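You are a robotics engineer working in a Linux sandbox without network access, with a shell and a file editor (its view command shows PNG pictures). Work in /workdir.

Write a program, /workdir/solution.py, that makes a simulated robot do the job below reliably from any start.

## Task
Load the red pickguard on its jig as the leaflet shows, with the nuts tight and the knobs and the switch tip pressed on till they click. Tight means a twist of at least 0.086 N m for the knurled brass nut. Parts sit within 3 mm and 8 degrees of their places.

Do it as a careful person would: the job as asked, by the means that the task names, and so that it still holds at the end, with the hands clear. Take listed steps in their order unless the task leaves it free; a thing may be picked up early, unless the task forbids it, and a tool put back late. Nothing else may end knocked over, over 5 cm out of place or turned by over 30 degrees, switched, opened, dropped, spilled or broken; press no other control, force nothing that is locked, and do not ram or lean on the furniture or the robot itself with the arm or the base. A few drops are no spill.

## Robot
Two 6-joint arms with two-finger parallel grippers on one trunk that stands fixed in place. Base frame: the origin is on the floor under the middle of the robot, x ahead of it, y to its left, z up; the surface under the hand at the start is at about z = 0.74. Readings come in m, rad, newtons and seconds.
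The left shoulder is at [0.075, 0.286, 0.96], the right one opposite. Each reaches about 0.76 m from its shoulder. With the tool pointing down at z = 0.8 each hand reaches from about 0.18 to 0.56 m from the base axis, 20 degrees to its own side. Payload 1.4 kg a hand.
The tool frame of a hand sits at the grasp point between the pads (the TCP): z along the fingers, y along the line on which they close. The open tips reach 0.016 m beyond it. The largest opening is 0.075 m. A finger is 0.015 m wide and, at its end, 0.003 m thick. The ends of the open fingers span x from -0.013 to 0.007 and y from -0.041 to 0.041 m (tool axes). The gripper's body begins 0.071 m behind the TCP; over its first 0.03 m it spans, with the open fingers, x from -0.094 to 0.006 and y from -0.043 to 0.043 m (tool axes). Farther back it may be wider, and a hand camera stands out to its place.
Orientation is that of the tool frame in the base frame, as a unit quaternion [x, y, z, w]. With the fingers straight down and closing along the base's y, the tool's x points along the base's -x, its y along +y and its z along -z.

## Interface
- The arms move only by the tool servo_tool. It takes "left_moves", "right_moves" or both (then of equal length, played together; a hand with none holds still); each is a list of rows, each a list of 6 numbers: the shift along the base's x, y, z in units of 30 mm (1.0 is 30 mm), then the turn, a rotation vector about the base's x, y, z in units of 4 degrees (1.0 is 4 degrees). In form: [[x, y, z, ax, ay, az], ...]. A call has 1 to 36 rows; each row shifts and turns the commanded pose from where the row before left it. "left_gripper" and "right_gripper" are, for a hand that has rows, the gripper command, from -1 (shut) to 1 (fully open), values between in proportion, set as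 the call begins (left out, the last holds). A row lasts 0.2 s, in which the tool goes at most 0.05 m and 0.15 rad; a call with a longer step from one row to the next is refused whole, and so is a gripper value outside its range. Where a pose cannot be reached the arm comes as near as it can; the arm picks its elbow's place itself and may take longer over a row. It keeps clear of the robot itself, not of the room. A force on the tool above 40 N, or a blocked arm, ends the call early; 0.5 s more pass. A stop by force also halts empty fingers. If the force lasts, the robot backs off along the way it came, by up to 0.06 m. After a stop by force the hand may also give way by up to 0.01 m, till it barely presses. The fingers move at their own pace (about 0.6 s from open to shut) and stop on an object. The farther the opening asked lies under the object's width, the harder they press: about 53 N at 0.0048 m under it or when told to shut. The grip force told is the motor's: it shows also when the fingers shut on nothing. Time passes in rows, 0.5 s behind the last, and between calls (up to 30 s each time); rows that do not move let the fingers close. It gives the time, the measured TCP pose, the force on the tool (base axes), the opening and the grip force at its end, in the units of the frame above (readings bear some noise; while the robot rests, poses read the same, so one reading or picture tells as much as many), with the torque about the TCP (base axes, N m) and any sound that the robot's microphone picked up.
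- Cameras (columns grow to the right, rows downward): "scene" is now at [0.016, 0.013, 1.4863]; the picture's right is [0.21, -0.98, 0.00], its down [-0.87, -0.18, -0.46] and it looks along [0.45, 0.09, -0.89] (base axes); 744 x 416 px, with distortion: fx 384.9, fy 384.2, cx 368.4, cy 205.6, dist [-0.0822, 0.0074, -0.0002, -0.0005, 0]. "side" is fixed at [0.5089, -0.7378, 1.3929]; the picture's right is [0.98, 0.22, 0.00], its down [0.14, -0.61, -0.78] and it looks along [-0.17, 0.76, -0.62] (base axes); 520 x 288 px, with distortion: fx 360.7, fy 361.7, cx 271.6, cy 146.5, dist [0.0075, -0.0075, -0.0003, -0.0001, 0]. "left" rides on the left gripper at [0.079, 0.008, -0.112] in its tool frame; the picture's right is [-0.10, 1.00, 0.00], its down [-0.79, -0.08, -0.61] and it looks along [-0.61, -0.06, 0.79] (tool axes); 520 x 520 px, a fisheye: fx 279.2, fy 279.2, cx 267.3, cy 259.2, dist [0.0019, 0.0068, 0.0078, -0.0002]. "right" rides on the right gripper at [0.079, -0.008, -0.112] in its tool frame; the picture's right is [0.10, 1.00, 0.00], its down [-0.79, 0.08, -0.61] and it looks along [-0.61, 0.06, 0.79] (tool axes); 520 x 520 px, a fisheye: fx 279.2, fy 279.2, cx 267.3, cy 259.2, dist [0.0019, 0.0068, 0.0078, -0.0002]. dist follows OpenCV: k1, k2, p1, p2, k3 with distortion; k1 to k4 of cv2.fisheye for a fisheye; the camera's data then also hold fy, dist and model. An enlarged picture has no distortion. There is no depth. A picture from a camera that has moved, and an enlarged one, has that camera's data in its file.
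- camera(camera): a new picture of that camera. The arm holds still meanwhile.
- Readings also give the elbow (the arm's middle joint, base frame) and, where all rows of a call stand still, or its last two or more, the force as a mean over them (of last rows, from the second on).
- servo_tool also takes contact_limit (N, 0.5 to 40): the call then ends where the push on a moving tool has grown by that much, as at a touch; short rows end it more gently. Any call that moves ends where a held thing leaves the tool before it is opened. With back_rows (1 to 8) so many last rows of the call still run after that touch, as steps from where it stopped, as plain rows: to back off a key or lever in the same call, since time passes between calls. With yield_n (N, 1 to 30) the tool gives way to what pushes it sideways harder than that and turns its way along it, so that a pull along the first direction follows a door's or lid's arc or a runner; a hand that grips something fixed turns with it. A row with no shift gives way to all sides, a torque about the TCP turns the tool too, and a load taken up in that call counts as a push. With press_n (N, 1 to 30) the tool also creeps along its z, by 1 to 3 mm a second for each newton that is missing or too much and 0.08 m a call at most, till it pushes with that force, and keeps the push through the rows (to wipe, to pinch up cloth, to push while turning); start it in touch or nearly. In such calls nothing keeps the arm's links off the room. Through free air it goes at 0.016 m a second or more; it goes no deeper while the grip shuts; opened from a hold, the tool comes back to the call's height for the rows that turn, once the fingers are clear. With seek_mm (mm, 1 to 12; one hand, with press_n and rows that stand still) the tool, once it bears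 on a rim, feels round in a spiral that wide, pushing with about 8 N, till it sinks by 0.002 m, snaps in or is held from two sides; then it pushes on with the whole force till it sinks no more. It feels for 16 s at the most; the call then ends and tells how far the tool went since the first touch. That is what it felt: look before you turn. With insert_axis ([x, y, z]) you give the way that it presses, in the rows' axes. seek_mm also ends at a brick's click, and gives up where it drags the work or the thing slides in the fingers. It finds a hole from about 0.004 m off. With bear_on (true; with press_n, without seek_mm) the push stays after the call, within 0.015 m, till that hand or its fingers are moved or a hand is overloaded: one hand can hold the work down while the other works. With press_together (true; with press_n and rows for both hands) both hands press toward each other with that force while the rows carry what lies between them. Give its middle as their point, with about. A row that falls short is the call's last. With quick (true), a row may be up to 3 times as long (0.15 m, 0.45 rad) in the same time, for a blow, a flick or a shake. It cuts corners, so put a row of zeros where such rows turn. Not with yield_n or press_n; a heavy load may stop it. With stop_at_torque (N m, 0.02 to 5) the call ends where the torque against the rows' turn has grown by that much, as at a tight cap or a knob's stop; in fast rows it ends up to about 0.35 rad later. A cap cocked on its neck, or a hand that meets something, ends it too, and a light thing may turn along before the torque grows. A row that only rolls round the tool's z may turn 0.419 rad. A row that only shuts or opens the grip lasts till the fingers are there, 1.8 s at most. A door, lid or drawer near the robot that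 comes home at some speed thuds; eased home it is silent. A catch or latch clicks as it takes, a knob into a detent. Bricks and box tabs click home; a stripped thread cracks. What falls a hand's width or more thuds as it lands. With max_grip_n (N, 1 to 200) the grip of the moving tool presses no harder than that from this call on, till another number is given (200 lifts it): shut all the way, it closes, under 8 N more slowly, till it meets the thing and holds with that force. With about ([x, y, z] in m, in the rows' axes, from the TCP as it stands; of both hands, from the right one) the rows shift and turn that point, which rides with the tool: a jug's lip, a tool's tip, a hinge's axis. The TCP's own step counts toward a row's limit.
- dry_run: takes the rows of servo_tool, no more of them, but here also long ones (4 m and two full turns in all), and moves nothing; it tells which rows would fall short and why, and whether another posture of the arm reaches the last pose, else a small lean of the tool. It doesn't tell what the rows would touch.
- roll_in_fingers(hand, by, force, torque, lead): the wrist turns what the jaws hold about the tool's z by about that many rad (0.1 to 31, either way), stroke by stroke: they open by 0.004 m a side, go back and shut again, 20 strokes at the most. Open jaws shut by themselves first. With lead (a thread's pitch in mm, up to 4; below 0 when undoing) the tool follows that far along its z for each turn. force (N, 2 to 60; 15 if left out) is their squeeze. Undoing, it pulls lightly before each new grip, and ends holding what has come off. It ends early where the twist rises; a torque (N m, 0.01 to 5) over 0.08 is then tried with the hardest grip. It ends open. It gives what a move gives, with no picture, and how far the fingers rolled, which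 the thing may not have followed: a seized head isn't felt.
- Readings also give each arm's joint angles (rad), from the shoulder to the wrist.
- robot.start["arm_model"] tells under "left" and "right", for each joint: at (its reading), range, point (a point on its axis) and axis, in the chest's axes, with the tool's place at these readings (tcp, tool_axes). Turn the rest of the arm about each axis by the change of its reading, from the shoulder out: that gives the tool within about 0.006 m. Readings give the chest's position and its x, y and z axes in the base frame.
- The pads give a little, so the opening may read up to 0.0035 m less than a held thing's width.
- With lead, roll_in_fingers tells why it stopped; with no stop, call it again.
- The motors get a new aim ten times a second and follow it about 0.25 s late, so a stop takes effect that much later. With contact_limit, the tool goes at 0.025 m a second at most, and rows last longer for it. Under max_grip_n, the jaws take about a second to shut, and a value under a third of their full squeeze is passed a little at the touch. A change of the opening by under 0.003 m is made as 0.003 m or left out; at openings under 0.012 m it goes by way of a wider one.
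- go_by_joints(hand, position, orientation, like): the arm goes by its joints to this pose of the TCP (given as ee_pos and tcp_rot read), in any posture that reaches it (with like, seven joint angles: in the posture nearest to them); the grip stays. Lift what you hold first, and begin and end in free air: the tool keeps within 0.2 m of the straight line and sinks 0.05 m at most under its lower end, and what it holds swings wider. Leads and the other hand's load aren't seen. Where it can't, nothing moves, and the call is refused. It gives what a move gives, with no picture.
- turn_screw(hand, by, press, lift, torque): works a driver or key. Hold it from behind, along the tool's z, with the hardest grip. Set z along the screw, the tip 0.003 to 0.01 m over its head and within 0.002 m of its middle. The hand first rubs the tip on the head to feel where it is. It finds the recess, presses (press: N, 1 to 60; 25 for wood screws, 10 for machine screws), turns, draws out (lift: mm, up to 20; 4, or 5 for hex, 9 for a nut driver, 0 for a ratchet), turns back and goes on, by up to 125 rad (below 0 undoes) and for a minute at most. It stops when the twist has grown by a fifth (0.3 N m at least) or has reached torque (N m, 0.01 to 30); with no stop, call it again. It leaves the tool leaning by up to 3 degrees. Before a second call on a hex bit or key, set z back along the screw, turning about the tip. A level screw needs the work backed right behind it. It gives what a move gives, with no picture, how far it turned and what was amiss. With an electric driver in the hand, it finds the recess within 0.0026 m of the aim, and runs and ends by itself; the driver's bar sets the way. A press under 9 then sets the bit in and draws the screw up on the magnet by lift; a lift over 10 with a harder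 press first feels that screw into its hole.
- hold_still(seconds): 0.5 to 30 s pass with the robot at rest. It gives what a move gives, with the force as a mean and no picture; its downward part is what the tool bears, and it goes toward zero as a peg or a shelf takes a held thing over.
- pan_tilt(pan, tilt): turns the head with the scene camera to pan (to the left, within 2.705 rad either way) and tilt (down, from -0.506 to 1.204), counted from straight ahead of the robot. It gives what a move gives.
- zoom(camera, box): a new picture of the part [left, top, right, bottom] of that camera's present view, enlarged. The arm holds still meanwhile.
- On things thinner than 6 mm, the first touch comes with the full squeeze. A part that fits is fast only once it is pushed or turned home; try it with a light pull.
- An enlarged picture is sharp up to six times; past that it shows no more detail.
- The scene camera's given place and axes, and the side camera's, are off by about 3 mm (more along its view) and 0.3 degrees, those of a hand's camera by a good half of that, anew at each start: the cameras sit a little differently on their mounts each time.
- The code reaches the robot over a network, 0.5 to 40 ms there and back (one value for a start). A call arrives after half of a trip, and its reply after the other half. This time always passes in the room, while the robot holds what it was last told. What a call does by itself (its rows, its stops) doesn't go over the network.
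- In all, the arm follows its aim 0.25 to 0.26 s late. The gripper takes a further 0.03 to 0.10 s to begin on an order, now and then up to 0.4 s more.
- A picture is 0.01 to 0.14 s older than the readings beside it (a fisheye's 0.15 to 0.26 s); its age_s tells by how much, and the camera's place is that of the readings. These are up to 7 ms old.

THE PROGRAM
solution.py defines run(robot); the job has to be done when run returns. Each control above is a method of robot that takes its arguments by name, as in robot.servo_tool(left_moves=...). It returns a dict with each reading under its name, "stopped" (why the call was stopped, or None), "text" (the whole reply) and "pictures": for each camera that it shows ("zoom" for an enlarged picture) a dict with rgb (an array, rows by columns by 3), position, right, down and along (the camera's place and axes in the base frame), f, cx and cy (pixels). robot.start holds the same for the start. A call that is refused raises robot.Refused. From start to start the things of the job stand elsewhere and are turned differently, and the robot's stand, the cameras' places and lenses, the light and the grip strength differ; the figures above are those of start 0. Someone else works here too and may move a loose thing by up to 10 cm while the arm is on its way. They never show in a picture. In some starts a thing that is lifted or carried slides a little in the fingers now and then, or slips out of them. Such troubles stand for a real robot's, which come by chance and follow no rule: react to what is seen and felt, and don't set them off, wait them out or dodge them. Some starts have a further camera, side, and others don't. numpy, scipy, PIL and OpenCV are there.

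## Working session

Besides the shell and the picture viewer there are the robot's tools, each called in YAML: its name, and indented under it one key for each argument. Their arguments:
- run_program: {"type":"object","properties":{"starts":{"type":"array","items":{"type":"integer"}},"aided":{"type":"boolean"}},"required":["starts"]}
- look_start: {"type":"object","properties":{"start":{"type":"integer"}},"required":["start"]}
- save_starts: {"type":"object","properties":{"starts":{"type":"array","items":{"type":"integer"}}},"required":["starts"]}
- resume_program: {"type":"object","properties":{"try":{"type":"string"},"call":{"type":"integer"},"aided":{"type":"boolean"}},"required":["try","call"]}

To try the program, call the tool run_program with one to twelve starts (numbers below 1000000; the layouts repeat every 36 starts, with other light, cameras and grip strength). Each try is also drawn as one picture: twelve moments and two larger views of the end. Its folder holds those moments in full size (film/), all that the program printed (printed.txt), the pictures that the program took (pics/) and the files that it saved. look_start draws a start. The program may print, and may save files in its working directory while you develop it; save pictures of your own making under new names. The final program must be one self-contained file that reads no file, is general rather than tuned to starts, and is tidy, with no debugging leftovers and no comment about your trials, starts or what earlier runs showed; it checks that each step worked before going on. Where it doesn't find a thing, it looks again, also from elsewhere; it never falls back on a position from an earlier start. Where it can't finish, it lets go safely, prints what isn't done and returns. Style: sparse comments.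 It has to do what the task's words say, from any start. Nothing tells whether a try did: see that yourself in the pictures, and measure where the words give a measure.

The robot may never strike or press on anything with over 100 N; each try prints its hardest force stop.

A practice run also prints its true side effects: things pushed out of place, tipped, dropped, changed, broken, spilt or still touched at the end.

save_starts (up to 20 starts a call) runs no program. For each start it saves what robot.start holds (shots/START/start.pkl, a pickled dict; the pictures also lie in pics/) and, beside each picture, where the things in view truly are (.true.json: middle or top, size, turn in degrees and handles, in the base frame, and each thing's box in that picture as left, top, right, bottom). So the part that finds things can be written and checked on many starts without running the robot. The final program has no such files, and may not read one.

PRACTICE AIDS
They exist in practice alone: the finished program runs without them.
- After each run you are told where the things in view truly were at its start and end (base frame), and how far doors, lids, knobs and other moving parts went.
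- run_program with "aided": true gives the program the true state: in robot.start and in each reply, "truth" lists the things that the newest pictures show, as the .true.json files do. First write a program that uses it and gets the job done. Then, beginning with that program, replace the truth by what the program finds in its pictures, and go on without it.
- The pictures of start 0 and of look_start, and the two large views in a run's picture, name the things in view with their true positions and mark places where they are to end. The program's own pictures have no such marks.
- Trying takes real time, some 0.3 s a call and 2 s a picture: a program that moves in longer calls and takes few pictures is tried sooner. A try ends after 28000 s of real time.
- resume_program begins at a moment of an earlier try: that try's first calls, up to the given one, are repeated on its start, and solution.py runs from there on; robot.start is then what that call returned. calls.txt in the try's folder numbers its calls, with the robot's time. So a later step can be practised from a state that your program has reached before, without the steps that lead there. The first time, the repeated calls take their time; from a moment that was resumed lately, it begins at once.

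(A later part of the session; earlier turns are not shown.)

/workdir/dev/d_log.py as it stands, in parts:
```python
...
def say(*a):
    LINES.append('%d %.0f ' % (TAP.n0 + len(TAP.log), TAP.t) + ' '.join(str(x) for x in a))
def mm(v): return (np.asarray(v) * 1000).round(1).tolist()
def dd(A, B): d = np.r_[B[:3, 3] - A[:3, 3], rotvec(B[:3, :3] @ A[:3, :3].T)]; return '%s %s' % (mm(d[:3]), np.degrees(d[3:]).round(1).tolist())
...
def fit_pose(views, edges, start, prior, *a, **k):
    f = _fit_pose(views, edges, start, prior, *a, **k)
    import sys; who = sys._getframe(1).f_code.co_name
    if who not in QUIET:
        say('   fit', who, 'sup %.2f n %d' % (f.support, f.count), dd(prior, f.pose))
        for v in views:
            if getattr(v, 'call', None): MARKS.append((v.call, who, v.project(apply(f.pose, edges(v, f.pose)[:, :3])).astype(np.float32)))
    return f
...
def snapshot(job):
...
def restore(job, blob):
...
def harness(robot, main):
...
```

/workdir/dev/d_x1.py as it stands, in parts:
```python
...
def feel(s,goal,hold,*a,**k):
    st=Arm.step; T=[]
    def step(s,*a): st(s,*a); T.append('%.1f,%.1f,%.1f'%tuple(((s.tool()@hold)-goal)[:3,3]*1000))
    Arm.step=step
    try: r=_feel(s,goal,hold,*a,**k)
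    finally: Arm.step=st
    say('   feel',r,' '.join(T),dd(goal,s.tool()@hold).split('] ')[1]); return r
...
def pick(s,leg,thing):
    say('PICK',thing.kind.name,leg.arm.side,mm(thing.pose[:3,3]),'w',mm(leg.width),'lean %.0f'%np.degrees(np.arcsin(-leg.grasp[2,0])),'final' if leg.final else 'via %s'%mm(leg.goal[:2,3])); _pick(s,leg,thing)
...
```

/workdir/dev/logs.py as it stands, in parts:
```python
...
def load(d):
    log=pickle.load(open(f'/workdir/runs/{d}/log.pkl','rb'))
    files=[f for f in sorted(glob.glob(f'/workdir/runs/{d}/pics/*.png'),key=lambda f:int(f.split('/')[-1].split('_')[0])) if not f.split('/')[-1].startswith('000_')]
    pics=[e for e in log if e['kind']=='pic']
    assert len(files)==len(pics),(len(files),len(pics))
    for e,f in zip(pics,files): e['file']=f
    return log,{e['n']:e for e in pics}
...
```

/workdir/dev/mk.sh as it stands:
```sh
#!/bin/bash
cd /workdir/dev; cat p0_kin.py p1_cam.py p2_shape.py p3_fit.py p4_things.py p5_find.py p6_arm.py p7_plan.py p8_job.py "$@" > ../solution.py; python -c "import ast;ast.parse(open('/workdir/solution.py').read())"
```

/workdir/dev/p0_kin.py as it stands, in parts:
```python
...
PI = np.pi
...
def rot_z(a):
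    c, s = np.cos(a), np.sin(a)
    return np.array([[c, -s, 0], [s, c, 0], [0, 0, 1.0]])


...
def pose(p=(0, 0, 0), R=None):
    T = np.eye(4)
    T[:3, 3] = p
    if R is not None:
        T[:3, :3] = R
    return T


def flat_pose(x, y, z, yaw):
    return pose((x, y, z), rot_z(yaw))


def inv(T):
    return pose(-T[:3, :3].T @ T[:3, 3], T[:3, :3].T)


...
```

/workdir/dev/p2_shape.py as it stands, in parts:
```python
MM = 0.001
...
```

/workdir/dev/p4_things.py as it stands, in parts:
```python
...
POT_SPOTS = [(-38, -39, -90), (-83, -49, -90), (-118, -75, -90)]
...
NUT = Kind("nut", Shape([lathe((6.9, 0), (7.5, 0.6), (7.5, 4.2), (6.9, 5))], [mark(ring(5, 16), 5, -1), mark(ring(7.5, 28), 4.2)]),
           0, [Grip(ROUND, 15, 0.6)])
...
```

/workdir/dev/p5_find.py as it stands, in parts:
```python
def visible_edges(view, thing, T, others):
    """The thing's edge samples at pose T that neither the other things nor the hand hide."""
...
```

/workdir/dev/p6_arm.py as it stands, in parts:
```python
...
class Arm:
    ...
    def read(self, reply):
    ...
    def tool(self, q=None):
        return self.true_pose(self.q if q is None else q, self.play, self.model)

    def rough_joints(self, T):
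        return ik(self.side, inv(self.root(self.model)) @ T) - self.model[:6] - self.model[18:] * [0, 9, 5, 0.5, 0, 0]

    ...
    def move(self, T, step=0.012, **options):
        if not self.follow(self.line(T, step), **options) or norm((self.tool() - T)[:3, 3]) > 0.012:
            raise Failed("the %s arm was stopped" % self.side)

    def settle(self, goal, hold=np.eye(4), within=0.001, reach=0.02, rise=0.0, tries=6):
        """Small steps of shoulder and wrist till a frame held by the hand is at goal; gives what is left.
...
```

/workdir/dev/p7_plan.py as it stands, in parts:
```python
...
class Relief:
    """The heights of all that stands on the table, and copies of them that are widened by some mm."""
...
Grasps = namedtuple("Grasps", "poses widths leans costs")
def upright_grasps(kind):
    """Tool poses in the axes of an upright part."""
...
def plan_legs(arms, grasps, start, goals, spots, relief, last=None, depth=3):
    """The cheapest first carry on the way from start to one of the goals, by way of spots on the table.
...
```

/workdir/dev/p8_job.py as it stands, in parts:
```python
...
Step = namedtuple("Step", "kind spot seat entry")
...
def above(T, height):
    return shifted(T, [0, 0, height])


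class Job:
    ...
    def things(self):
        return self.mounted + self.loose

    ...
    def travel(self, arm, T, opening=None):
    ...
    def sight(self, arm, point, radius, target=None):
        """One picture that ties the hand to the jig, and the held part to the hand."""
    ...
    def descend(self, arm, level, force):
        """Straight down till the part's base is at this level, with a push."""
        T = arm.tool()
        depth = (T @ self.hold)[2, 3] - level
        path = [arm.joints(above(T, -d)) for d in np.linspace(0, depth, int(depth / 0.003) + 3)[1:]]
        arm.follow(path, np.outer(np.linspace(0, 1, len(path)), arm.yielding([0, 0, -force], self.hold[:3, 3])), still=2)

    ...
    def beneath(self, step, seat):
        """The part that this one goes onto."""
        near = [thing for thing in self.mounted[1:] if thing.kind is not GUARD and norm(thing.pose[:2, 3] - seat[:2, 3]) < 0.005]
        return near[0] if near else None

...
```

```bash
cd /workdir/dev; cat d_log.py d_x1.py fake.py
```

```text
# ---- development harness ----
import pickle, time, traceback, functools, os
np.set_printoptions(precision=1, suppress=True, linewidth=220)
class Tap:
    def __init__(s, robot):
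        s._r = robot; s.start = robot.start; s.Refused = robot.Refused; s.log = []; s.t = 0; s.truth = robot.start.get('truth'); s.n0 = 0
    def __getattr__(s, name):
        def call(**kw):
            r = getattr(s._r, name)(**kw); s.t = r.get('time', s.t); s.truth = r.get('truth') or s.truth
            d = {k: v for k, v in r.items() if k not in ('pictures', 'truth')}
            d['pictures'] = {c: {k: v for k, v in p.items() if k != 'rgb'} for c, p in r.get('pictures', {}).items()}
            s.log.append((name, kw, d))
            odd = [l for l in r.get('text', '').split('\n') if not l.startswith(('left_', 'right_', 'time', 'chest', 'head', 'left joints', 'right joints', 'stops so far'))]
            if odd and name not in ('zoom', 'camera', 'dry_run'): say('!', name, ' | '.join(odd)[:330])
            return r
        return call
TAP = None; LINES = []; MARKS = []; SAVED = {}
def say(*a):
    LINES.append('%d %.0f ' % (TAP.n0 + len(TAP.log), TAP.t) + ' '.join(str(x) for x in a))
def mm(v): return (np.asarray(v) * 1000).round(1).tolist()
def dd(A, B): d = np.r_[B[:3, 3] - A[:3, 3], rotvec(B[:3, :3] @ A[:3, :3].T)]; return '%s %s' % (mm(d[:3]), np.degrees(d[3:]).round(1).tolist())
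_fit_pose = fit_pose
def fit_pose(views, edges, start, prior, *a, **k):
    f = _fit_pose(views, edges, start, prior, *a, **k)
    import sys; who = sys._getframe(1).f_code.co_name
    if who not in QUIET:
        say('   fit', who, 'sup %.2f n %d' % (f.support, f.count), dd(prior, f.pose))
        for v in views:
            if getattr(v, 'call', None): MARKS.append((v.call, who, v.project(apply(f.pose, edges(v, f.pose)[:, :3])).astype(np.float32)))
    return f
QUIET = set()
_init = View.__init__
def _vinit(s, data):
    _init(s, data); s.call = len(TAP.log) if TAP and list(data.get('along')) != [0, 0, -1] else None
View.__init__ = _vinit
def spy(cls, name, text):
    f = getattr(cls, name)
    @functools.wraps(f)
    def g(s, *a, **k):
        n = len(TAP.log); r = f(s, *a, **k); say('  ', name, '(%d)' % (len(TAP.log) - n), text(s, r, *a, **k)); return r
    setattr(cls, name, g)
def snapshot(job):
    st = dict(job.__dict__); st.pop('robot'); st.pop('ground', None)
    class P(pickle.Pickler):
        def persistent_id(s, o):
            if isinstance(o, Tap): return ('tap',)
            if isinstance(o, Kind): return ('kind', o.name)
            if isinstance(o, Shape): return ('shape', [k.name for k in KINDS if k.shape is o][0])
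            if isinstance(o, Arm) and not s.inner: return ('arm', o.side, {k: v for k, v in o.__dict__.items() if k not in ('robot', 'reply')})
            if isinstance(o, Thing): return ('thing', id(o), o.kind.name, {k: v for k, v in o.__dict__.items() if k not in ('kind', 'shape')})
    import io; b = io.BytesIO(); p = P(b); p.inner = False; st['ground'] = cv2.imencode('.png', np.clip((job.ground - 0.7) * 1e4, 0, 60000).astype(np.uint16))[1]; p.dump(st); SAVED[TAP.n0 + len(TAP.log)] = b.getvalue()
def restore(job, blob):
    import io; seen = {}
    class U(pickle.Unpickler):
        def persistent_load(s, p):
            K = {k.name: k for k in KINDS}
            if p[0] == 'tap': return TAP
            if p[0] == 'kind': return K[p[1]]
            if p[0] == 'shape': return K[p[1]].shape
            if p[0] == 'arm':
                if p[1] not in seen: a = seen[p[1]] = Arm(TAP, p[1]); a.__dict__.update(p[2])
                return seen[p[1]]
            if p[1] not in seen: t = seen[p[1]] = Thing(K[p[2]], None); t.__dict__.update(p[3])
            return seen[p[1]]
    job.__dict__.update(U(io.BytesIO(blob)).load()); job.ground = (cv2.imdecode(job.ground, -1) * 1e-4 + 0.7).astype(np.float32)
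KINDS = (JIG, GUARD, COIL, COVER, POT, SWITCH, NUT, KNOB, TIP)
def harness(robot, main):
    global TAP
    TAP = Tap(robot); t0 = time.time(); c0 = time.process_time()
    try: main(TAP)
    except BaseException: say('CRASH', traceback.format_exc()[-1500:]); print(LINES[-1][-600:])
    finally:
        say('real %.0f cpu %.0f' % (time.time() - t0, time.process_time() - c0)); print(LINES[-1])
        if type(robot).__name__ != 'Replay':
            open('trace.txt', 'w').write('\n'.join(LINES) + '\n')
            pickle.dump(dict(start=robot.start, log=TAP.log, marks=MARKS, saved=SAVED), open('log.pkl', 'wb'))
spy(Arm,'calibrate',lambda s,r,*a:'%.2f %s'%(r,(s.model*1000).round(0).astype(int).tolist() if len(a[0])>7 else ''))
spy(Arm,'settle',lambda s,r,T,hold=np.eye(4),*a,**k:'err %s at %s'%(mm(r),dd(T,s.tool()@hold)))
spy(Arm,'move',lambda s,r,T,*a,**k:dd(T,s.tool()))
spy(Arm,'grip',lambda s,r,*a,**k:mm(s.width))
spy(Job,'descend',lambda s,r,arm,level,*a:'above %s F %s'%(mm((arm.tool()@s.hold)[2,3]-level),arm.reply[arm.side+'_ft_force']))
_feel=Arm.feel
def feel(s,goal,hold,*a,**k):
    st=Arm.step; T=[]
    def step(s,*a): st(s,*a); T.append('%.1f,%.1f,%.1f'%tuple(((s.tool()@hold)-goal)[:3,3]*1000))
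    Arm.step=step
    try: r=_feel(s,goal,hold,*a,**k)
    finally: Arm.step=st
    say('   feel',r,' '.join(T),dd(goal,s.tool()@hold).split('] ')[1]); return r
Arm.feel=feel
spy(Job,'sight',lambda s,r,arm,p,*a:('part-point %s'%mm(s.load.pose[:3,3]-p)+' %.1f'%np.degrees(wrap(yaw_of(s.load.pose),PI/18)) if s.load.kind is not GUARD else 'guard '+dd(s.jig.pose,s.load.pose)) if s.load else '')
_pick=Job.pick
def pick(s,leg,thing):
    say('PICK',thing.kind.name,leg.arm.side,mm(thing.pose[:3,3]),'w',mm(leg.width),'lean %.0f'%np.degrees(np.arcsin(-leg.grasp[2,0])),'final' if leg.final else 'via %s'%mm(leg.goal[:2,3])); _pick(s,leg,thing)
Job.pick=pick
def relocate(self,truth):
    K={'coil':COIL,'cover':COVER,'potentiometer':POT,'switch':SWITCH,'nut':NUT,'knob':KNOB,'pickguard':GUARD}; seen=set(); self.loose=[]
    for t in truth:
        k=K.get(t['name'].split()[-1]); key=tuple(t['centre'])
        if k is None or key in seen or (t['foot_top_z'][0]>0.745 and any(m.kind is k and norm(m.pose[:2,3]-key[:2])<0.008 for m in self.mounted)): continue
        seen.add(key); T=flat_pose(*t['centre'][:2],t['foot_top_z'][0],np.radians(t['yaw']+(90 if k is GUARD else 0)))
        if t['tilt']>5: say('TILTED',t)
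        if k is POT: T=T@pose((-0.003,0,0))
        self.loose.append(Thing(k,self.scene_error@T)); self.loose[-1].pose=flat_pose(*self.loose[-1].pose[:2,3],T[2,3],yaw_of(T))
def recover(job):
    arm=job.active
    if arm:
        if job.load and arm.width>0.003:
            job.set_down(arm,job.free_spots(job.load,job.relief())[0]@pose(R=np.eye(3)) if 0 else min(job.free_spots(job.load,job.relief()),key=lambda T:norm(T[:2,3]-ARM_ROOT[arm.side][:2]-[0.33,0])+abs(wrap(yaw_of(T)-yaw_of(arm.tool()@job.hold)))))
        else:
            job.load=None; arm.resync(); arm.grip(arm.width+0.008); arm.move(above(arm.tool(),0.03))
    job.park(); job.scene_view(); relocate(job,job.robot.truth)
def survey(self):
    J=self.jig.pose[:3,3]; g=np.full(MAP_SIZE,TABLE,np.float32)
    X,Y=np.meshgrid(np.arange(MAP_SIZE[0])*CELL+MAP_LOW[0]-J[0],np.arange(MAP_SIZE[1])*CELL+MAP_LOW[1]-J[1],indexing='ij')
    g[Y<-0.43]=TABLE+0.05; g[(Y<-0.42)&(X>0.11)]=TABLE+0.11; g[(Y>0.39)&(X>0.05)]=TABLE+0.08; g[(Y>0.39)&(X<=0.05)]=TABLE+0.012
    g[(X>-0.185)&(X<-0.153)&(Y>-0.31)&(Y<-0.158)]=TABLE+0.014
    L=(abs(Y)<0.21)&(X>0.15); g[L]=(TABLE+np.minimum((X-0.15)*2,0.3))[L]; g[X>0.365]=1.4; g[X<-0.225]=TABLE+0.003
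    self.ground=g; relocate(self,self.robot.start['truth']+self.robot.truth)
    say('jig',mm(J),dd(self.jig.pose,inv(self.scene_error)@self.jig.pose),len(self.loose))
Job.survey=survey
def main(robot):
    job=Job(robot); job.prepare()
    for step in STEPS:
        snapshot(job); say('STEP',step.kind.name,step.spot)
        for k in range(3):
            try: job.do(step); break
            except Failed as e:
                say('FAILED',e); print(e)
                if 'out of reach' in str(e) or step.kind is GUARD or k==2: return
                recover(job)
    snapshot(job)
def run(robot): harness(robot,main)
# kinematic stand-in that only checks that the code runs (pictures come from a logged run or are blank)
import pickle,sys,glob,cv2,numpy as np,importlib.util
def load_solution(path='/workdir/solution.py'):
    spec=importlib.util.spec_from_file_location('sol',path); m=importlib.util.module_from_spec(spec); sys.modules['sol']=m; spec.loader.exec_module(m); return m
class Diverged(BaseException): pass
class Replay:
    fake=True
    class Refused(Exception): pass
    def __init__(s,run):
        s.d=pickle.load(open(f'/workdir/runs/{run}/log.pkl','rb')); s.start=s.d['start']; s.i=0
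        s.files=[f for f in sorted(glob.glob(f'/workdir/runs/{run}/pics/*.png'),key=lambda f:int(f.split('/')[-1].split('_')[0])) if not f.split('/')[-1].startswith('000_')]
        s.pic={}; k=0
        n=sum(len(r['pictures']) for _,_,r in s.d['log']); k=len(s.files)-n
        for i,(name,kw,r) in enumerate(s.d['log']):
            for c in r['pictures']: s.pic[i+1]=s.files[k]; k+=1
    def __getattr__(s,name):
        def call(**kw):
            if s.i>=len(s.d['log']) or s.d['log'][s.i][0]!=name: raise Diverged(f'call {s.i+1}: {name}')
            r=dict(s.d['log'][s.i][2]); s.i+=1
            r['pictures']={c:dict(p,rgb=cv2.imread(s.pic[s.i])[:,:,::-1]) for c,p in r['pictures'].items()}
            return r
        return call
def sheet(run,calls,cols=4,size=460,out='/workdir/pics/a.png',marks=True):
    from mont import mont
    R=Replay(run); ims=[]
    for c in calls:
        c=min(R.pic,key=lambda k:abs(k-c-0.1)); im=cv2.imread(R.pic[c]); k=size/im.shape[1]; im=cv2.resize(im,None,fx=k,fy=k,interpolation=cv2.INTER_AREA if k<1 else cv2.INTER_CUBIC)
        for j,(n,who,uv) in enumerate([m for m in R.d['marks'] if m[0]==c and marks]):
            for u in (uv+0.5)*k-0.5:
                if abs(u).max()<3000: cv2.circle(im,(int(u[0]*16),int(u[1]*16)),11,[(0,255,0),(255,0,255),(0,0,255),(255,255,0)][j%4],-1,cv2.LINE_AA,4)
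        cv2.putText(im,str(c),(4,22),0,0.7,(0,255,255),2); ims.append(im)
    mont(ims,min(cols,len(ims)),out)
if __name__=='__main__':
    if sys.argv[1]=='replay':
        m=load_solution(); m.run(Replay(sys.argv[2])); open('/workdir/pics/trace.txt','w').write('\n'.join(m.LINES)+'\n')
    else: sheet(sys.argv[1],[int(x) for x in sys.argv[4:]],int(sys.argv[2]),int(sys.argv[3]))
```

```bash
cd /workdir; ls runs | tail -30; ls runs/017_start10 runs/017_start10/film; tail -40 runs/017_start10/trace.txt | cut -c1-220
```

```text
007_start0
007_start1
007_start15
007_start17
007_start2
007_start5
007_start6
007_start9
008_start1
008_start13
008_start6
009_start15
010_start6
011_start6
012_start0
013_start13
013_start6
014_start1
014_start13
014_start3
014_start6
015_start13
016_start10
016_start12
016_start3
016_start6
017_start10
017_start12
017_start16
017_start6
runs/017_start10:
calls.txt
film
film.png
log.pkl
pics
printed.txt
solution.py
trace.txt

runs/017_start10/film:
00_0s.png
01_28s.png
02_58s.png
03_91s.png
04_124s.png
05_158s.png
06_216s.png
07_276s.png
08_354s.png
09_439s.png
10_554s.png
11_672s.png
447 639    fit see_held sup 0.65 n 163 [-0.1, 0.1, 0.1] [-0.0, 0.2, -0.2]
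447 639    sight (1) guard [-2.8, 1.8, 36.8] [0.5, 0.8, -0.1]
453 643    settle (6) err 1.2 at [-1.1, 0.5, -0.1] [0.2, 0.4, -0.2]
455 644    fit fit_mounted sup 0.62 n 183 [-0.5, -0.2, -1.2] [0.0, -0.0, -0.0]
455 644    fit see_held sup 0.66 n 159 [0.1, -0.0, 0.3] [0.0, 0.2, 0.2]
455 644    sight (2) guard [-1.5, 0.6, 39.8] [0.2, 0.9, 0.0]
456 646    move (1) [-1.2, 1.8, -1.7] [0.6, 0.6, 0.1]
457 646    fit fit_mounted sup 0.66 n 114 [0.2, 0.1, 1.0] [0.0, 0.0, -0.0]
457 646    fit see_held sup 0.64 n 167 [-0.3, 0.2, -0.2] [0.0, 0.2, -0.2]
457 646    sight (1) guard [-2.0, 1.9, 27.1] [0.7, 0.8, -0.1]
463 650    settle (6) err 1.7 at [-1.5, 0.7, -1.3] [0.5, 0.6, -0.2]
465 651    fit fit_mounted sup 0.72 n 117 [-0.2, -0.2, 0.2] [0.0, 0.0, -0.0]
465 651    fit see_held sup 0.64 n 164 [-0.1, -0.1, 0.2] [0.0, 0.1, 0.0]
465 651    sight (2) guard [-1.3, 0.8, 30.4] [0.5, 0.7, -0.1]
466 653    move (1) [-0.8, 0.1, 0.4] [0.2, 0.2, 0.1]
467 653    fit fit_mounted sup 0.66 n 132 [0.1, -0.1, 0.3] [0.0, -0.0, 0.0]
467 653    fit see_held sup 0.66 n 155 [-0.0, 0.0, 0.1] [-0.0, 0.0, 0.0]
467 653    sight (1) guard [-0.8, 0.4, 21.6] [0.1, 0.3, 0.1]
473 657    settle (6) err 2.4 at [-2.2, 1.0, -1.8] [1.2, 0.1, -0.1]
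475 658    fit fit_mounted sup 0.67 n 132 [-0.2, 0.6, -0.0] [0.0, -0.0, -0.0]
475 658    fit see_held sup 0.64 n 155 [0.1, 0.1, 0.2] [0.1, 0.1, 0.0]
475 658    sight (2) guard [-1.8, 0.7, 20.6] [1.2, 0.2, -0.0]
476 660    move (1) [-1.2, 0.8, -0.0] [0.4, 0.2, 0.1]
477 660    fit fit_mounted sup 0.74 n 132 [0.6, 0.4, 0.4] [0.0, -0.0, 0.1]
477 660    fit see_held sup 0.69 n 156 [-0.1, 0.1, 0.0] [-0.0, 0.1, 0.0]
477 660    sight (1) guard [-1.8, 0.7, 15.6] [0.4, 0.3, 0.0]
483 664    settle (6) err 2.0 at [-0.4, 2.0, -1.8] [1.6, -0.2, 0.3]
485 665    fit fit_mounted sup 0.71 n 144 [-0.4, -0.4, -0.6] [0.0, -0.0, -0.1]
485 665    fit see_held sup 0.67 n 159 [-0.1, -0.2, 0.1] [0.1, 0.3, 0.0]
485 665    sight (2) guard [-0.0, 2.4, 16.2] [1.6, 0.0, 0.4]
486 668    move (1) [0.5, -0.3, 1.9] [0.0, -0.2, 0.2]
487 668    fit fit_mounted sup 0.60 n 253 [0.2, 0.9, -0.4] [0.1, -0.1, 0.1]
487 668    fit see_held sup 0.65 n 125 [-0.1, 0.1, -0.1] [0.1, -0.1, -0.0]
487 668    sight (1) guard [0.5, -0.9, 5.5] [0.0, -0.3, 0.1]
489 670    grip (1) 35.4
490 672    move (1) [0.2, -0.1, 0.1] [-0.0, -0.2, -0.0]
491 672    fit fit_mounted sup 0.58 n 343 [-0.1, -0.6, 0.1] [-0.0, 0.1, 0.0]
491 672    sight (1) 
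491 672    fit lay_guard sup 0.71 n 174 [1.1, -1.7, -0.1] [0.5, -0.3, -0.1]
491 672 real 696 cpu 28
```

View /workdir/start0/pics/000_scene.png

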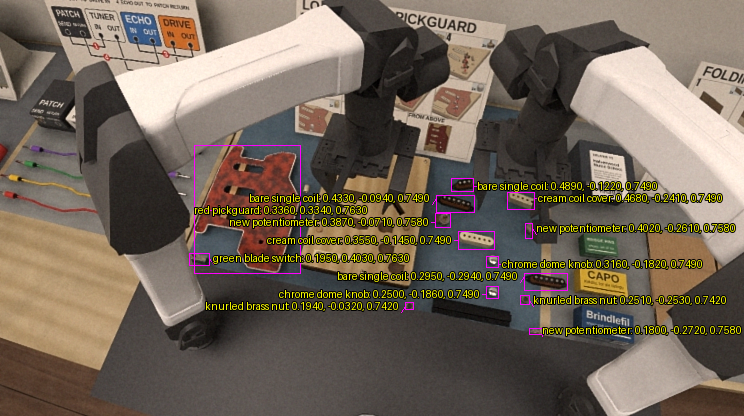

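View /workdir/runs/017_start10/film/11_672s.png

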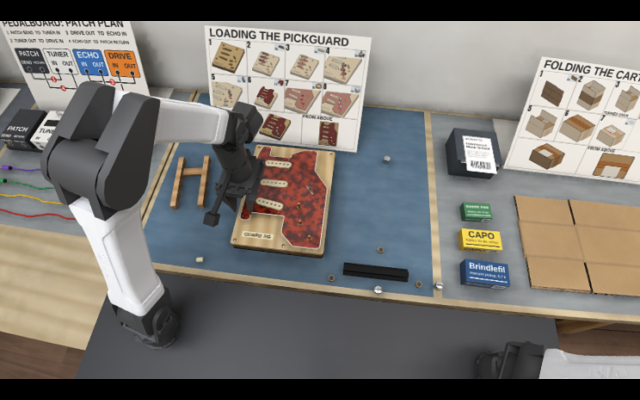

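```bash
cd /workdir/dev; python fake.py 017_start10 2 600 485 491; python - <<'E'
import pickle
d=pickle.load(open('/workdir/runs/017_start10/log.pkl','rb'))
for t in d['start']['truth']: print(t['name'],t['centre'],t.get('size'))
print(d['log'][-2][2]['text'])
E
grep -n "PICK\|STEP" ../runs/017_start10/trace.txt | cut -c1-150; head -3 ../runs/017_start10/trace.txt; cat ../runs/017_start10/printed.txt | tail
```

```text
red pickguard [0.425, 0.381, 0.763] [0.202, 0.278, 0.002]
bare single coil [0.681, -0.147, 0.749] [0.084, 0.021, 0.019]
cream coil cover [0.349, -0.023, 0.749] [0.07, 0.019, 0.018]
new potentiometer [0.235, 0.182, 0.758] [0.03, 0.024, 0.036]
bare single coil [0.533, -0.027, 0.749] [0.084, 0.021, 0.019]
cream coil cover [0.479, -0.181, 0.749] [0.07, 0.019, 0.018]
new potentiometer [0.384, -0.244, 0.758] [0.03, 0.024, 0.036]
bare single coil [0.42, -0.051, 0.749] [0.084, 0.021, 0.019]
cream coil cover [0.326, -0.167, 0.749] [0.07, 0.019, 0.018]
new potentiometer [0.361, -0.091, 0.758] [0.03, 0.024, 0.036]
green blade switch [0.225, 0.262, 0.763] [0.05, 0.012, 0.046]
knurled brass nut [0.23, 0.0, 0.742] [0.015, 0.015, 0.005]
chrome dome knob [0.237, -0.245, 0.749] [0.019, 0.019, 0.019]
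knurled brass nut [0.238, -0.201, 0.742] [0.015, 0.015, 0.005]
chrome dome knob [0.577, -0.119, 0.749] [0.019, 0.019, 0.019]
knurled brass nut [0.312, -0.11, 0.742] [0.015, 0.015, 0.005]
time: 671.6
left_ee_pos: [0.3463, 0.2218, 0.8174]
left_tcp_rot: [0.038, 0.999, -0.011, 0.0]
left_ft_force: [0.2, 0.5, -1.4]
left_mean force: [0.15, -0.05, -0.35]
left_moment: [0.01, -0.04, 0.0]
left_width: 0.0354
left_grip_force: 0.0
left_joint angles: [0.23, 0.433, 0.0, 1.976, 0.73, 1.55, 0.154]
left_elbow: [0.1869, 0.2702, 1.2001]
right_ee_pos: [-0.0322, -0.5615, 0.9944]
right_tcp_rot: [0.814, 0.581, -0.001, 0.0]
right_ft_force: [-0.2, -0.3, -0.1]
right_mean force: [0.02, -0.01, 0.05]
right_moment: [-0.01, 0.01, 0.01]
right_width: 0.019
right_grip_force: 0.0
right_joint angles: [-1.909, 0.187, 0.0, 1.564, 1.389, 1.573, -0.007]
right_elbow: [0.037, -0.365, 1.2192]
left joints allow a turn about the tool's z of: [2.269, -1.92]
chest position: [0.0001, 0.0, 0.96]
chest axes: [[1.0, 0.0, 0.0], [0.0, 1.0, 0.0], [0.0, 0.0, 1.0]]
head pan, tilt: [0.122, 1.051]
38:48 124 STEP coil (82, 34, 90)
39:48 124 PICK coil left [419.9, -51.0, 740.0] w 14.8 lean 12 final
67:76 170 STEP coil (22, 34, 90)
68:76 170 PICK coil left [532.9, -27.0, 740.0] w 14.8 lean 32 final
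96:100 199 STEP coil (-38, 34, 80)
97:100 199 PICK coil right [680.9, -147.0, 740.0] w 65.8 lean 50 via [438.6, -104.1]
112:125 242 PICK coil left [440.3, -103.4, 740.0] w 14.8 lean 22 final
140:160 290 STEP cover (82, 34, 90)
141:160 290 PICK cover left [325.9, -167.0, 740.0] w 18.2 lean -22 final
171:193 332 STEP cover (22, 34, 90)
172:193 332 PICK cover left [348.9, -23.0, 740.0] w 18.2 lean -0 final
202:229 375 STEP cover (-38, 34, 80)
203:229 375 PICK cover right [478.9, -181.0, 740.0] w 18.2 lean 32 final
249:307 450 STEP pot (-38, -39, -90)
250:307 450 PICK pot left [237.7, 182.9, 740.0] w 9.5 lean -0 final
278:331 490 STEP pot (-83, -49, -90)
279:331 490 PICK pot left [363.8, -90.4, 740.0] w 9.5 lean -0 final
307:364 527 STEP pot (-118, -75, -90)
308:364 527 PICK pot right [386.8, -243.2, 740.0] w 9.5 lean -0 final
336:393 566 STEP switch (14, -58, 40)
337:393 566 PICK switch left [224.9, 262.0, 740.0] w 11.8 lean -0 final
365:430 616 STEP pickguard (0, 0, 0)
366:430 616 PICK pickguard left [425.0, 381.0, 762.0] w 25.5 lean -0 final
8 21    fit find_jig sup 0.86 n 768 [-3.4, -0.1, 4.0] [-0.1, -0.2, -0.0]
8 21 jig [428.6, 135.9, 770.0] [0.0, 0.0, 4.0] [-0.1, -0.2, -0.0] 16
10 28    fit fit_mounted sup 0.75 n 314 [-13.0, 2.3, 0.9] [-0.5, 2.3, -1.8]
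491 672 real 696 cpu 28
```

View /workdir/pics/a.png

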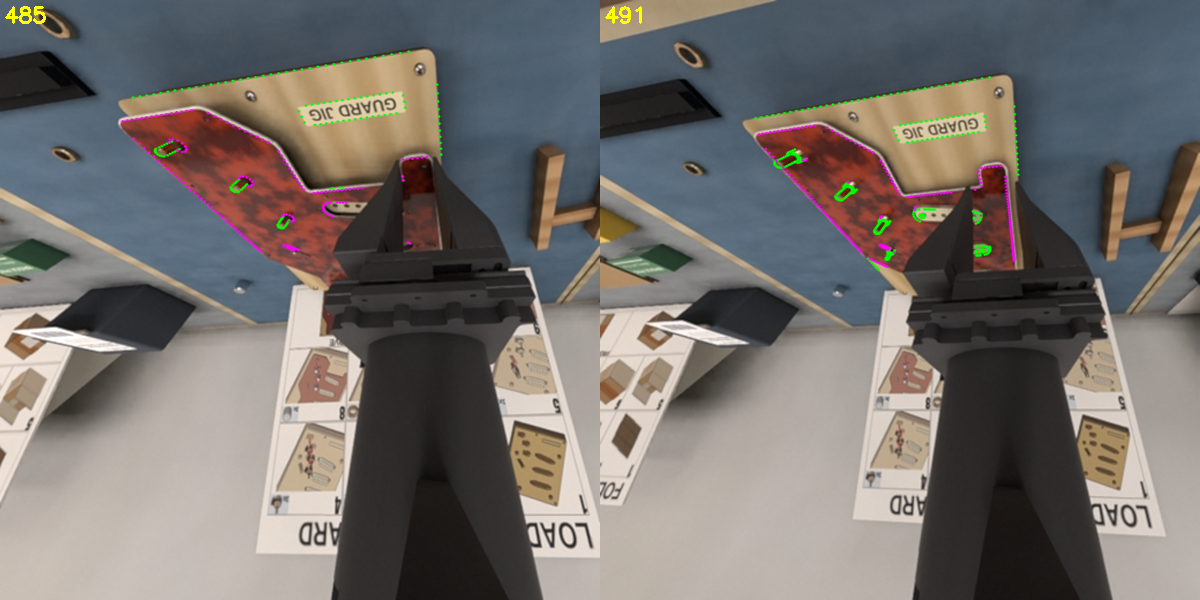

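```bash
cd /workdir/dev; cat > res.py <<'E'
# python res.py RUN CALL -> d_res.py with the job's state at that call
import sys,pickle,base64,zlib,numpy as np
run,call=sys.argv[1],int(sys.argv[2])
d=pickle.load(open(f'/workdir/runs/{run}/log.pkl','rb'))
print(sorted(d['saved']))
st=dict(d.get('first') or d['start']); st['pictures']={c:dict(p,rgb=np.zeros_like(p['rgb'])) for c,p in st['pictures'].items()}
b=base64.b64encode(zlib.compress(pickle.dumps((st,d['saved'][call],call)))).decode()
open('d_res.py','w').write('''
def resumed(robot):
    import base64,zlib
    st,blob,n0=pickle.loads(zlib.decompress(base64.b64decode(%r)))
    now=robot.start; robot.start=st; robot.n0=n0; robot.first=st
    job=Job(robot); restore(job,blob)
    for arm in job.arms:
        if arm.side+'_ee_pos' in now: arm.read(now)
        arm.lost=True
    return job
'''%b)
E
python res.py 017_start10 491
sed -i "s/pickle.dump(dict(start=robot.start, log=TAP.log/pickle.dump(dict(start=robot.start, first=TAP.start, n0=TAP.n0, log=TAP.log/" d_log.py
python - <<'E'
s=open('/workdir/dev/d_x1.py').read()
i=s.index('def relocate'); j=s.index('def main')
open('/workdir/dev/d_spy.py','w').write(s[:i]); open('/workdir/dev/d_truth.py','w').write(s[i:j]); open('/workdir/dev/d_x1.py','w').write(s[j:])
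E
cat > d_x3.py <<'E'
def look(job,arm,p,r=0.03): return job.sight(arm,p,r)
def main(robot):
    job=resumed(robot); say([ (t.kind.name,mm(t.pose[:3,3])) for t in job.loose])
    step=Step(NUT,POT_SPOTS[2],13.0,27.6)
    seat=job.jig.pose@flat_pose(step.spot[0]*MM,step.spot[1]*MM,step.seat*MM,0)
    thing=min((t for t in job.loose if t.kind is NUT),key=lambda t:-t.pose[0,3])
    g=upright_grasps(NUT); k=np.abs(g.leans)<0.01; g=Grasps(*[x[k] for x in g])
    goals=np.array([seat@pose(R=rot_z(a)) for a in np.arange(24)*PI/12])
    target=job.beneath(step,seat)
    relief=Relief(job.ground,[o for o in job.things() if o not in (thing,target)])
    leg=plan_legs(job.arms,g,thing.pose,goals,[],relief,last=lambda arm:np.nan_to_num(np.abs(arm.rough_joints(goals[:,None]@g.poses)[...,5]),nan=9))
    arm=leg.arm; arm.drift=np.eye(4); job.pick(leg,thing); seat=leg.goal
    relative=inv(target.pose)@seat; depth=0.0146; goal=above(seat,depth)
    job.travel(arm,above(goal,0.02)@inv(job.hold)); arm.move(above(goal,0.009)@inv(job.hold),still=2)
    job.sight(arm,goal[:3,3],0.045,target)
    for i in range(4):
        arm.settle(goal,job.hold,0.0008,0,0.003)
        job.sight(arm,goal[:3,3],0.045,target); seat=target.pose@relative; goal=above(seat,depth)
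        arm.settle(goal,job.hold,0.0004,0,0.002,8)
        if arm.feel(goal,job.hold,0,0.002): break
    job.descend(arm,seat[2,3]+0.002,0)
    job.sight(arm,seat[:3,3],0.03)
    arm.feel(seat,job.hold,0,0.002,5)
    job.sight(arm,seat[:3,3],0.03)
    arm.feel(above(seat,-0.003),job.hold,0,0.002,4)
    job.sight(arm,seat[:3,3],0.03); snapshot(job)
    say('q',arm.q*1000)
    for i in range(3):
        arm.read(robot.roll_in_fingers(hand=arm.side,by=6.28,lead=1.0,torque=0.12)); arm.lost=True; arm.calm=True
        say('tool',dd(seat@inv(job.hold),arm.tool()))
        job.load=None
        view=job.sight(arm,seat[:3,3],0.03)
        f=fit_pose([view],lambda v,T:visible_edges(v,thing,T,job.things()),thing.pose,thing.pose,[0.0003,0.0003,0.004,0.01,0.01,0.01],(18,12,8,5,3)); thing.pose=f.pose
        say('nut',dd(seat,thing.pose))
def run(robot): harness(robot,main)
E
./mk.sh d_log.py d_spy.py d_truth.py d_res.py d_x3.py
```

```text
[48, 76, 100, 160, 193, 229, 307, 331, 364, 393, 430, 491]
```

resume_program:
  try: "017_start10"
  call: 491
  aided: true

```text
start 10: the program ran to its end; ended at 684 s after 4 calls; force stops 0; side effects: none; picture: runs/018_start10/film.png
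truly, at the start (base frame, m): red pickguard middle [0.425, 0.381, 0.763], turned -80.0 degrees; bare single coil middle [0.681, -0.147, 0.749], turned 119.0 degrees; cream coil cover middle [0.349, -0.023, 0.749], turned -91.0 degrees; new potentiometer middle [0.235, 0.182, 0.758], turned -163.0 degrees; bare single coil middle [0.533, -0.027, 0.749], turned 140.0 degrees; cream coil cover middle [0.479, -0.181, 0.749], turned -115.0 degrees; new potentiometer middle [0.384, -0.244, 0.758], turned -165.0 degrees; bare single coil middle [0.42, -0.051, 0.749], turned -86.0 degrees; cream coil cover middle [0.326, -0.167, 0.749], turned 3.0 degrees; new potentiometer middle [0.361, -0.091, 0.758], turned -169.0 degrees; green blade switch middle [0.225, 0.262, 0.763], turned 119.0 degrees; knurled brass nut middle [0.23, 0.0, 0.742], turned 102.0 degrees; chrome dome knob middle [0.237, -0.245, 0.749], turned -85.0 degrees; knurled brass nut middle [0.238, -0.201, 0.742], turned 57.0 degrees; chrome dome knob middle [0.577, -0.119, 0.749], turned -116.0 degrees; knurled brass nut middle [0.312, -0.11, 0.742], turned 170.0 degrees
truly, at the end (base frame, m): red pickguard middle [0.422, 0.133, 0.777], turned -90.0 degrees; bare single coil middle [0.385, 0.17, 0.771], turned 80.0 degrees; cream coil cover middle [0.445, 0.169, 0.774], turned 90.0 degrees; new potentiometer middle [0.385, 0.093, 0.78], turned -90.0 degrees; bare single coil middle [0.445, 0.169, 0.771], turned 90.0 degrees; cream coil cover middle [0.385, 0.17, 0.774], turned -100.0 degrees; new potentiometer middle [0.305, 0.057, 0.78], turned -90.0 degrees; bare single coil middle [0.505, 0.169, 0.771], turned 90.0 degrees; cream coil cover middle [0.505, 0.169, 0.774], turned -90.0 degrees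; new potentiometer middle [0.34, 0.082, 0.78], turned -88.0 degrees; green blade switch middle [0.437, 0.076, 0.769], turned 40.0 degrees; knurled brass nut middle [0.23, 0.0, 0.742], turned 102.0 degrees; chrome dome knob middle [0.237, -0.245, 0.749], turned -85.0 degrees; knurled brass nut middle [0.238, -0.201, 0.742], turned 57.0 degrees; chrome dome knob middle [0.577, -0.119, 0.749], turned -116.0 degrees; knurled brass nut middle [0.312, -0.11, 0.742], turned 170.0 degrees
tion.py", line 1426, in pick
    say('PICK',thing.kind.name,leg.arm.side,mm(thing.pose[:3,3]),'w',mm(leg.width),'lean %.0f'%np.degrees(np.arcsin(-leg.grasp[2,0])),'final' if leg.final else 'via %s'%mm(leg.goal[:2,3])); _pick(s,leg,thing)
                                                                                                                                                                                              ~~~~~^^^^^^^^^^^^^
  File "solution.py", line 1182, in pick
    raise Failed("the %s is not where it was" % thing.kind.name)
<run_path>.Failed: the nut is not where it was

495 684 real 11 cpu 1
```

```bash
cd /workdir/dev; cut -c1-300 ../runs/018_start10/trace.txt | head; ls ../runs/018_start10/pics; python fake.py 018_start10 1 600 4
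```

```text
491 0 [('nut', [229.9, 0.0, 740.0]), ('knob', [236.9, -245.0, 740.0]), ('nut', [237.9, -201.0, 740.0]), ('knob', [576.9, -119.0, 740.0]), ('nut', [311.9, -110.0, 740.0])]
491 0 PICK nut left [311.9, -110.0, 740.0] w 15.0 lean -0 final
495 684    fit see_loose sup 0.29 n 104 [0.3, 0.1, -0.0] [0.0, 0.0, -0.0]
495 684 CRASH Traceback (most recent call last):
  File "solution.py", line 1402, in harness
    try: main(TAP)
         ~~~~^^^^^
  File "solution.py", line 1475, in main
    arm=leg.arm; arm.drift=np.eye(4); job.pick(leg,thing); seat=leg.goal
                                      ~~~~~~~~^^^^^^^^^^^
535_zoom.json
535_zoom.png
540_zoom.json
540_zoom.png
```

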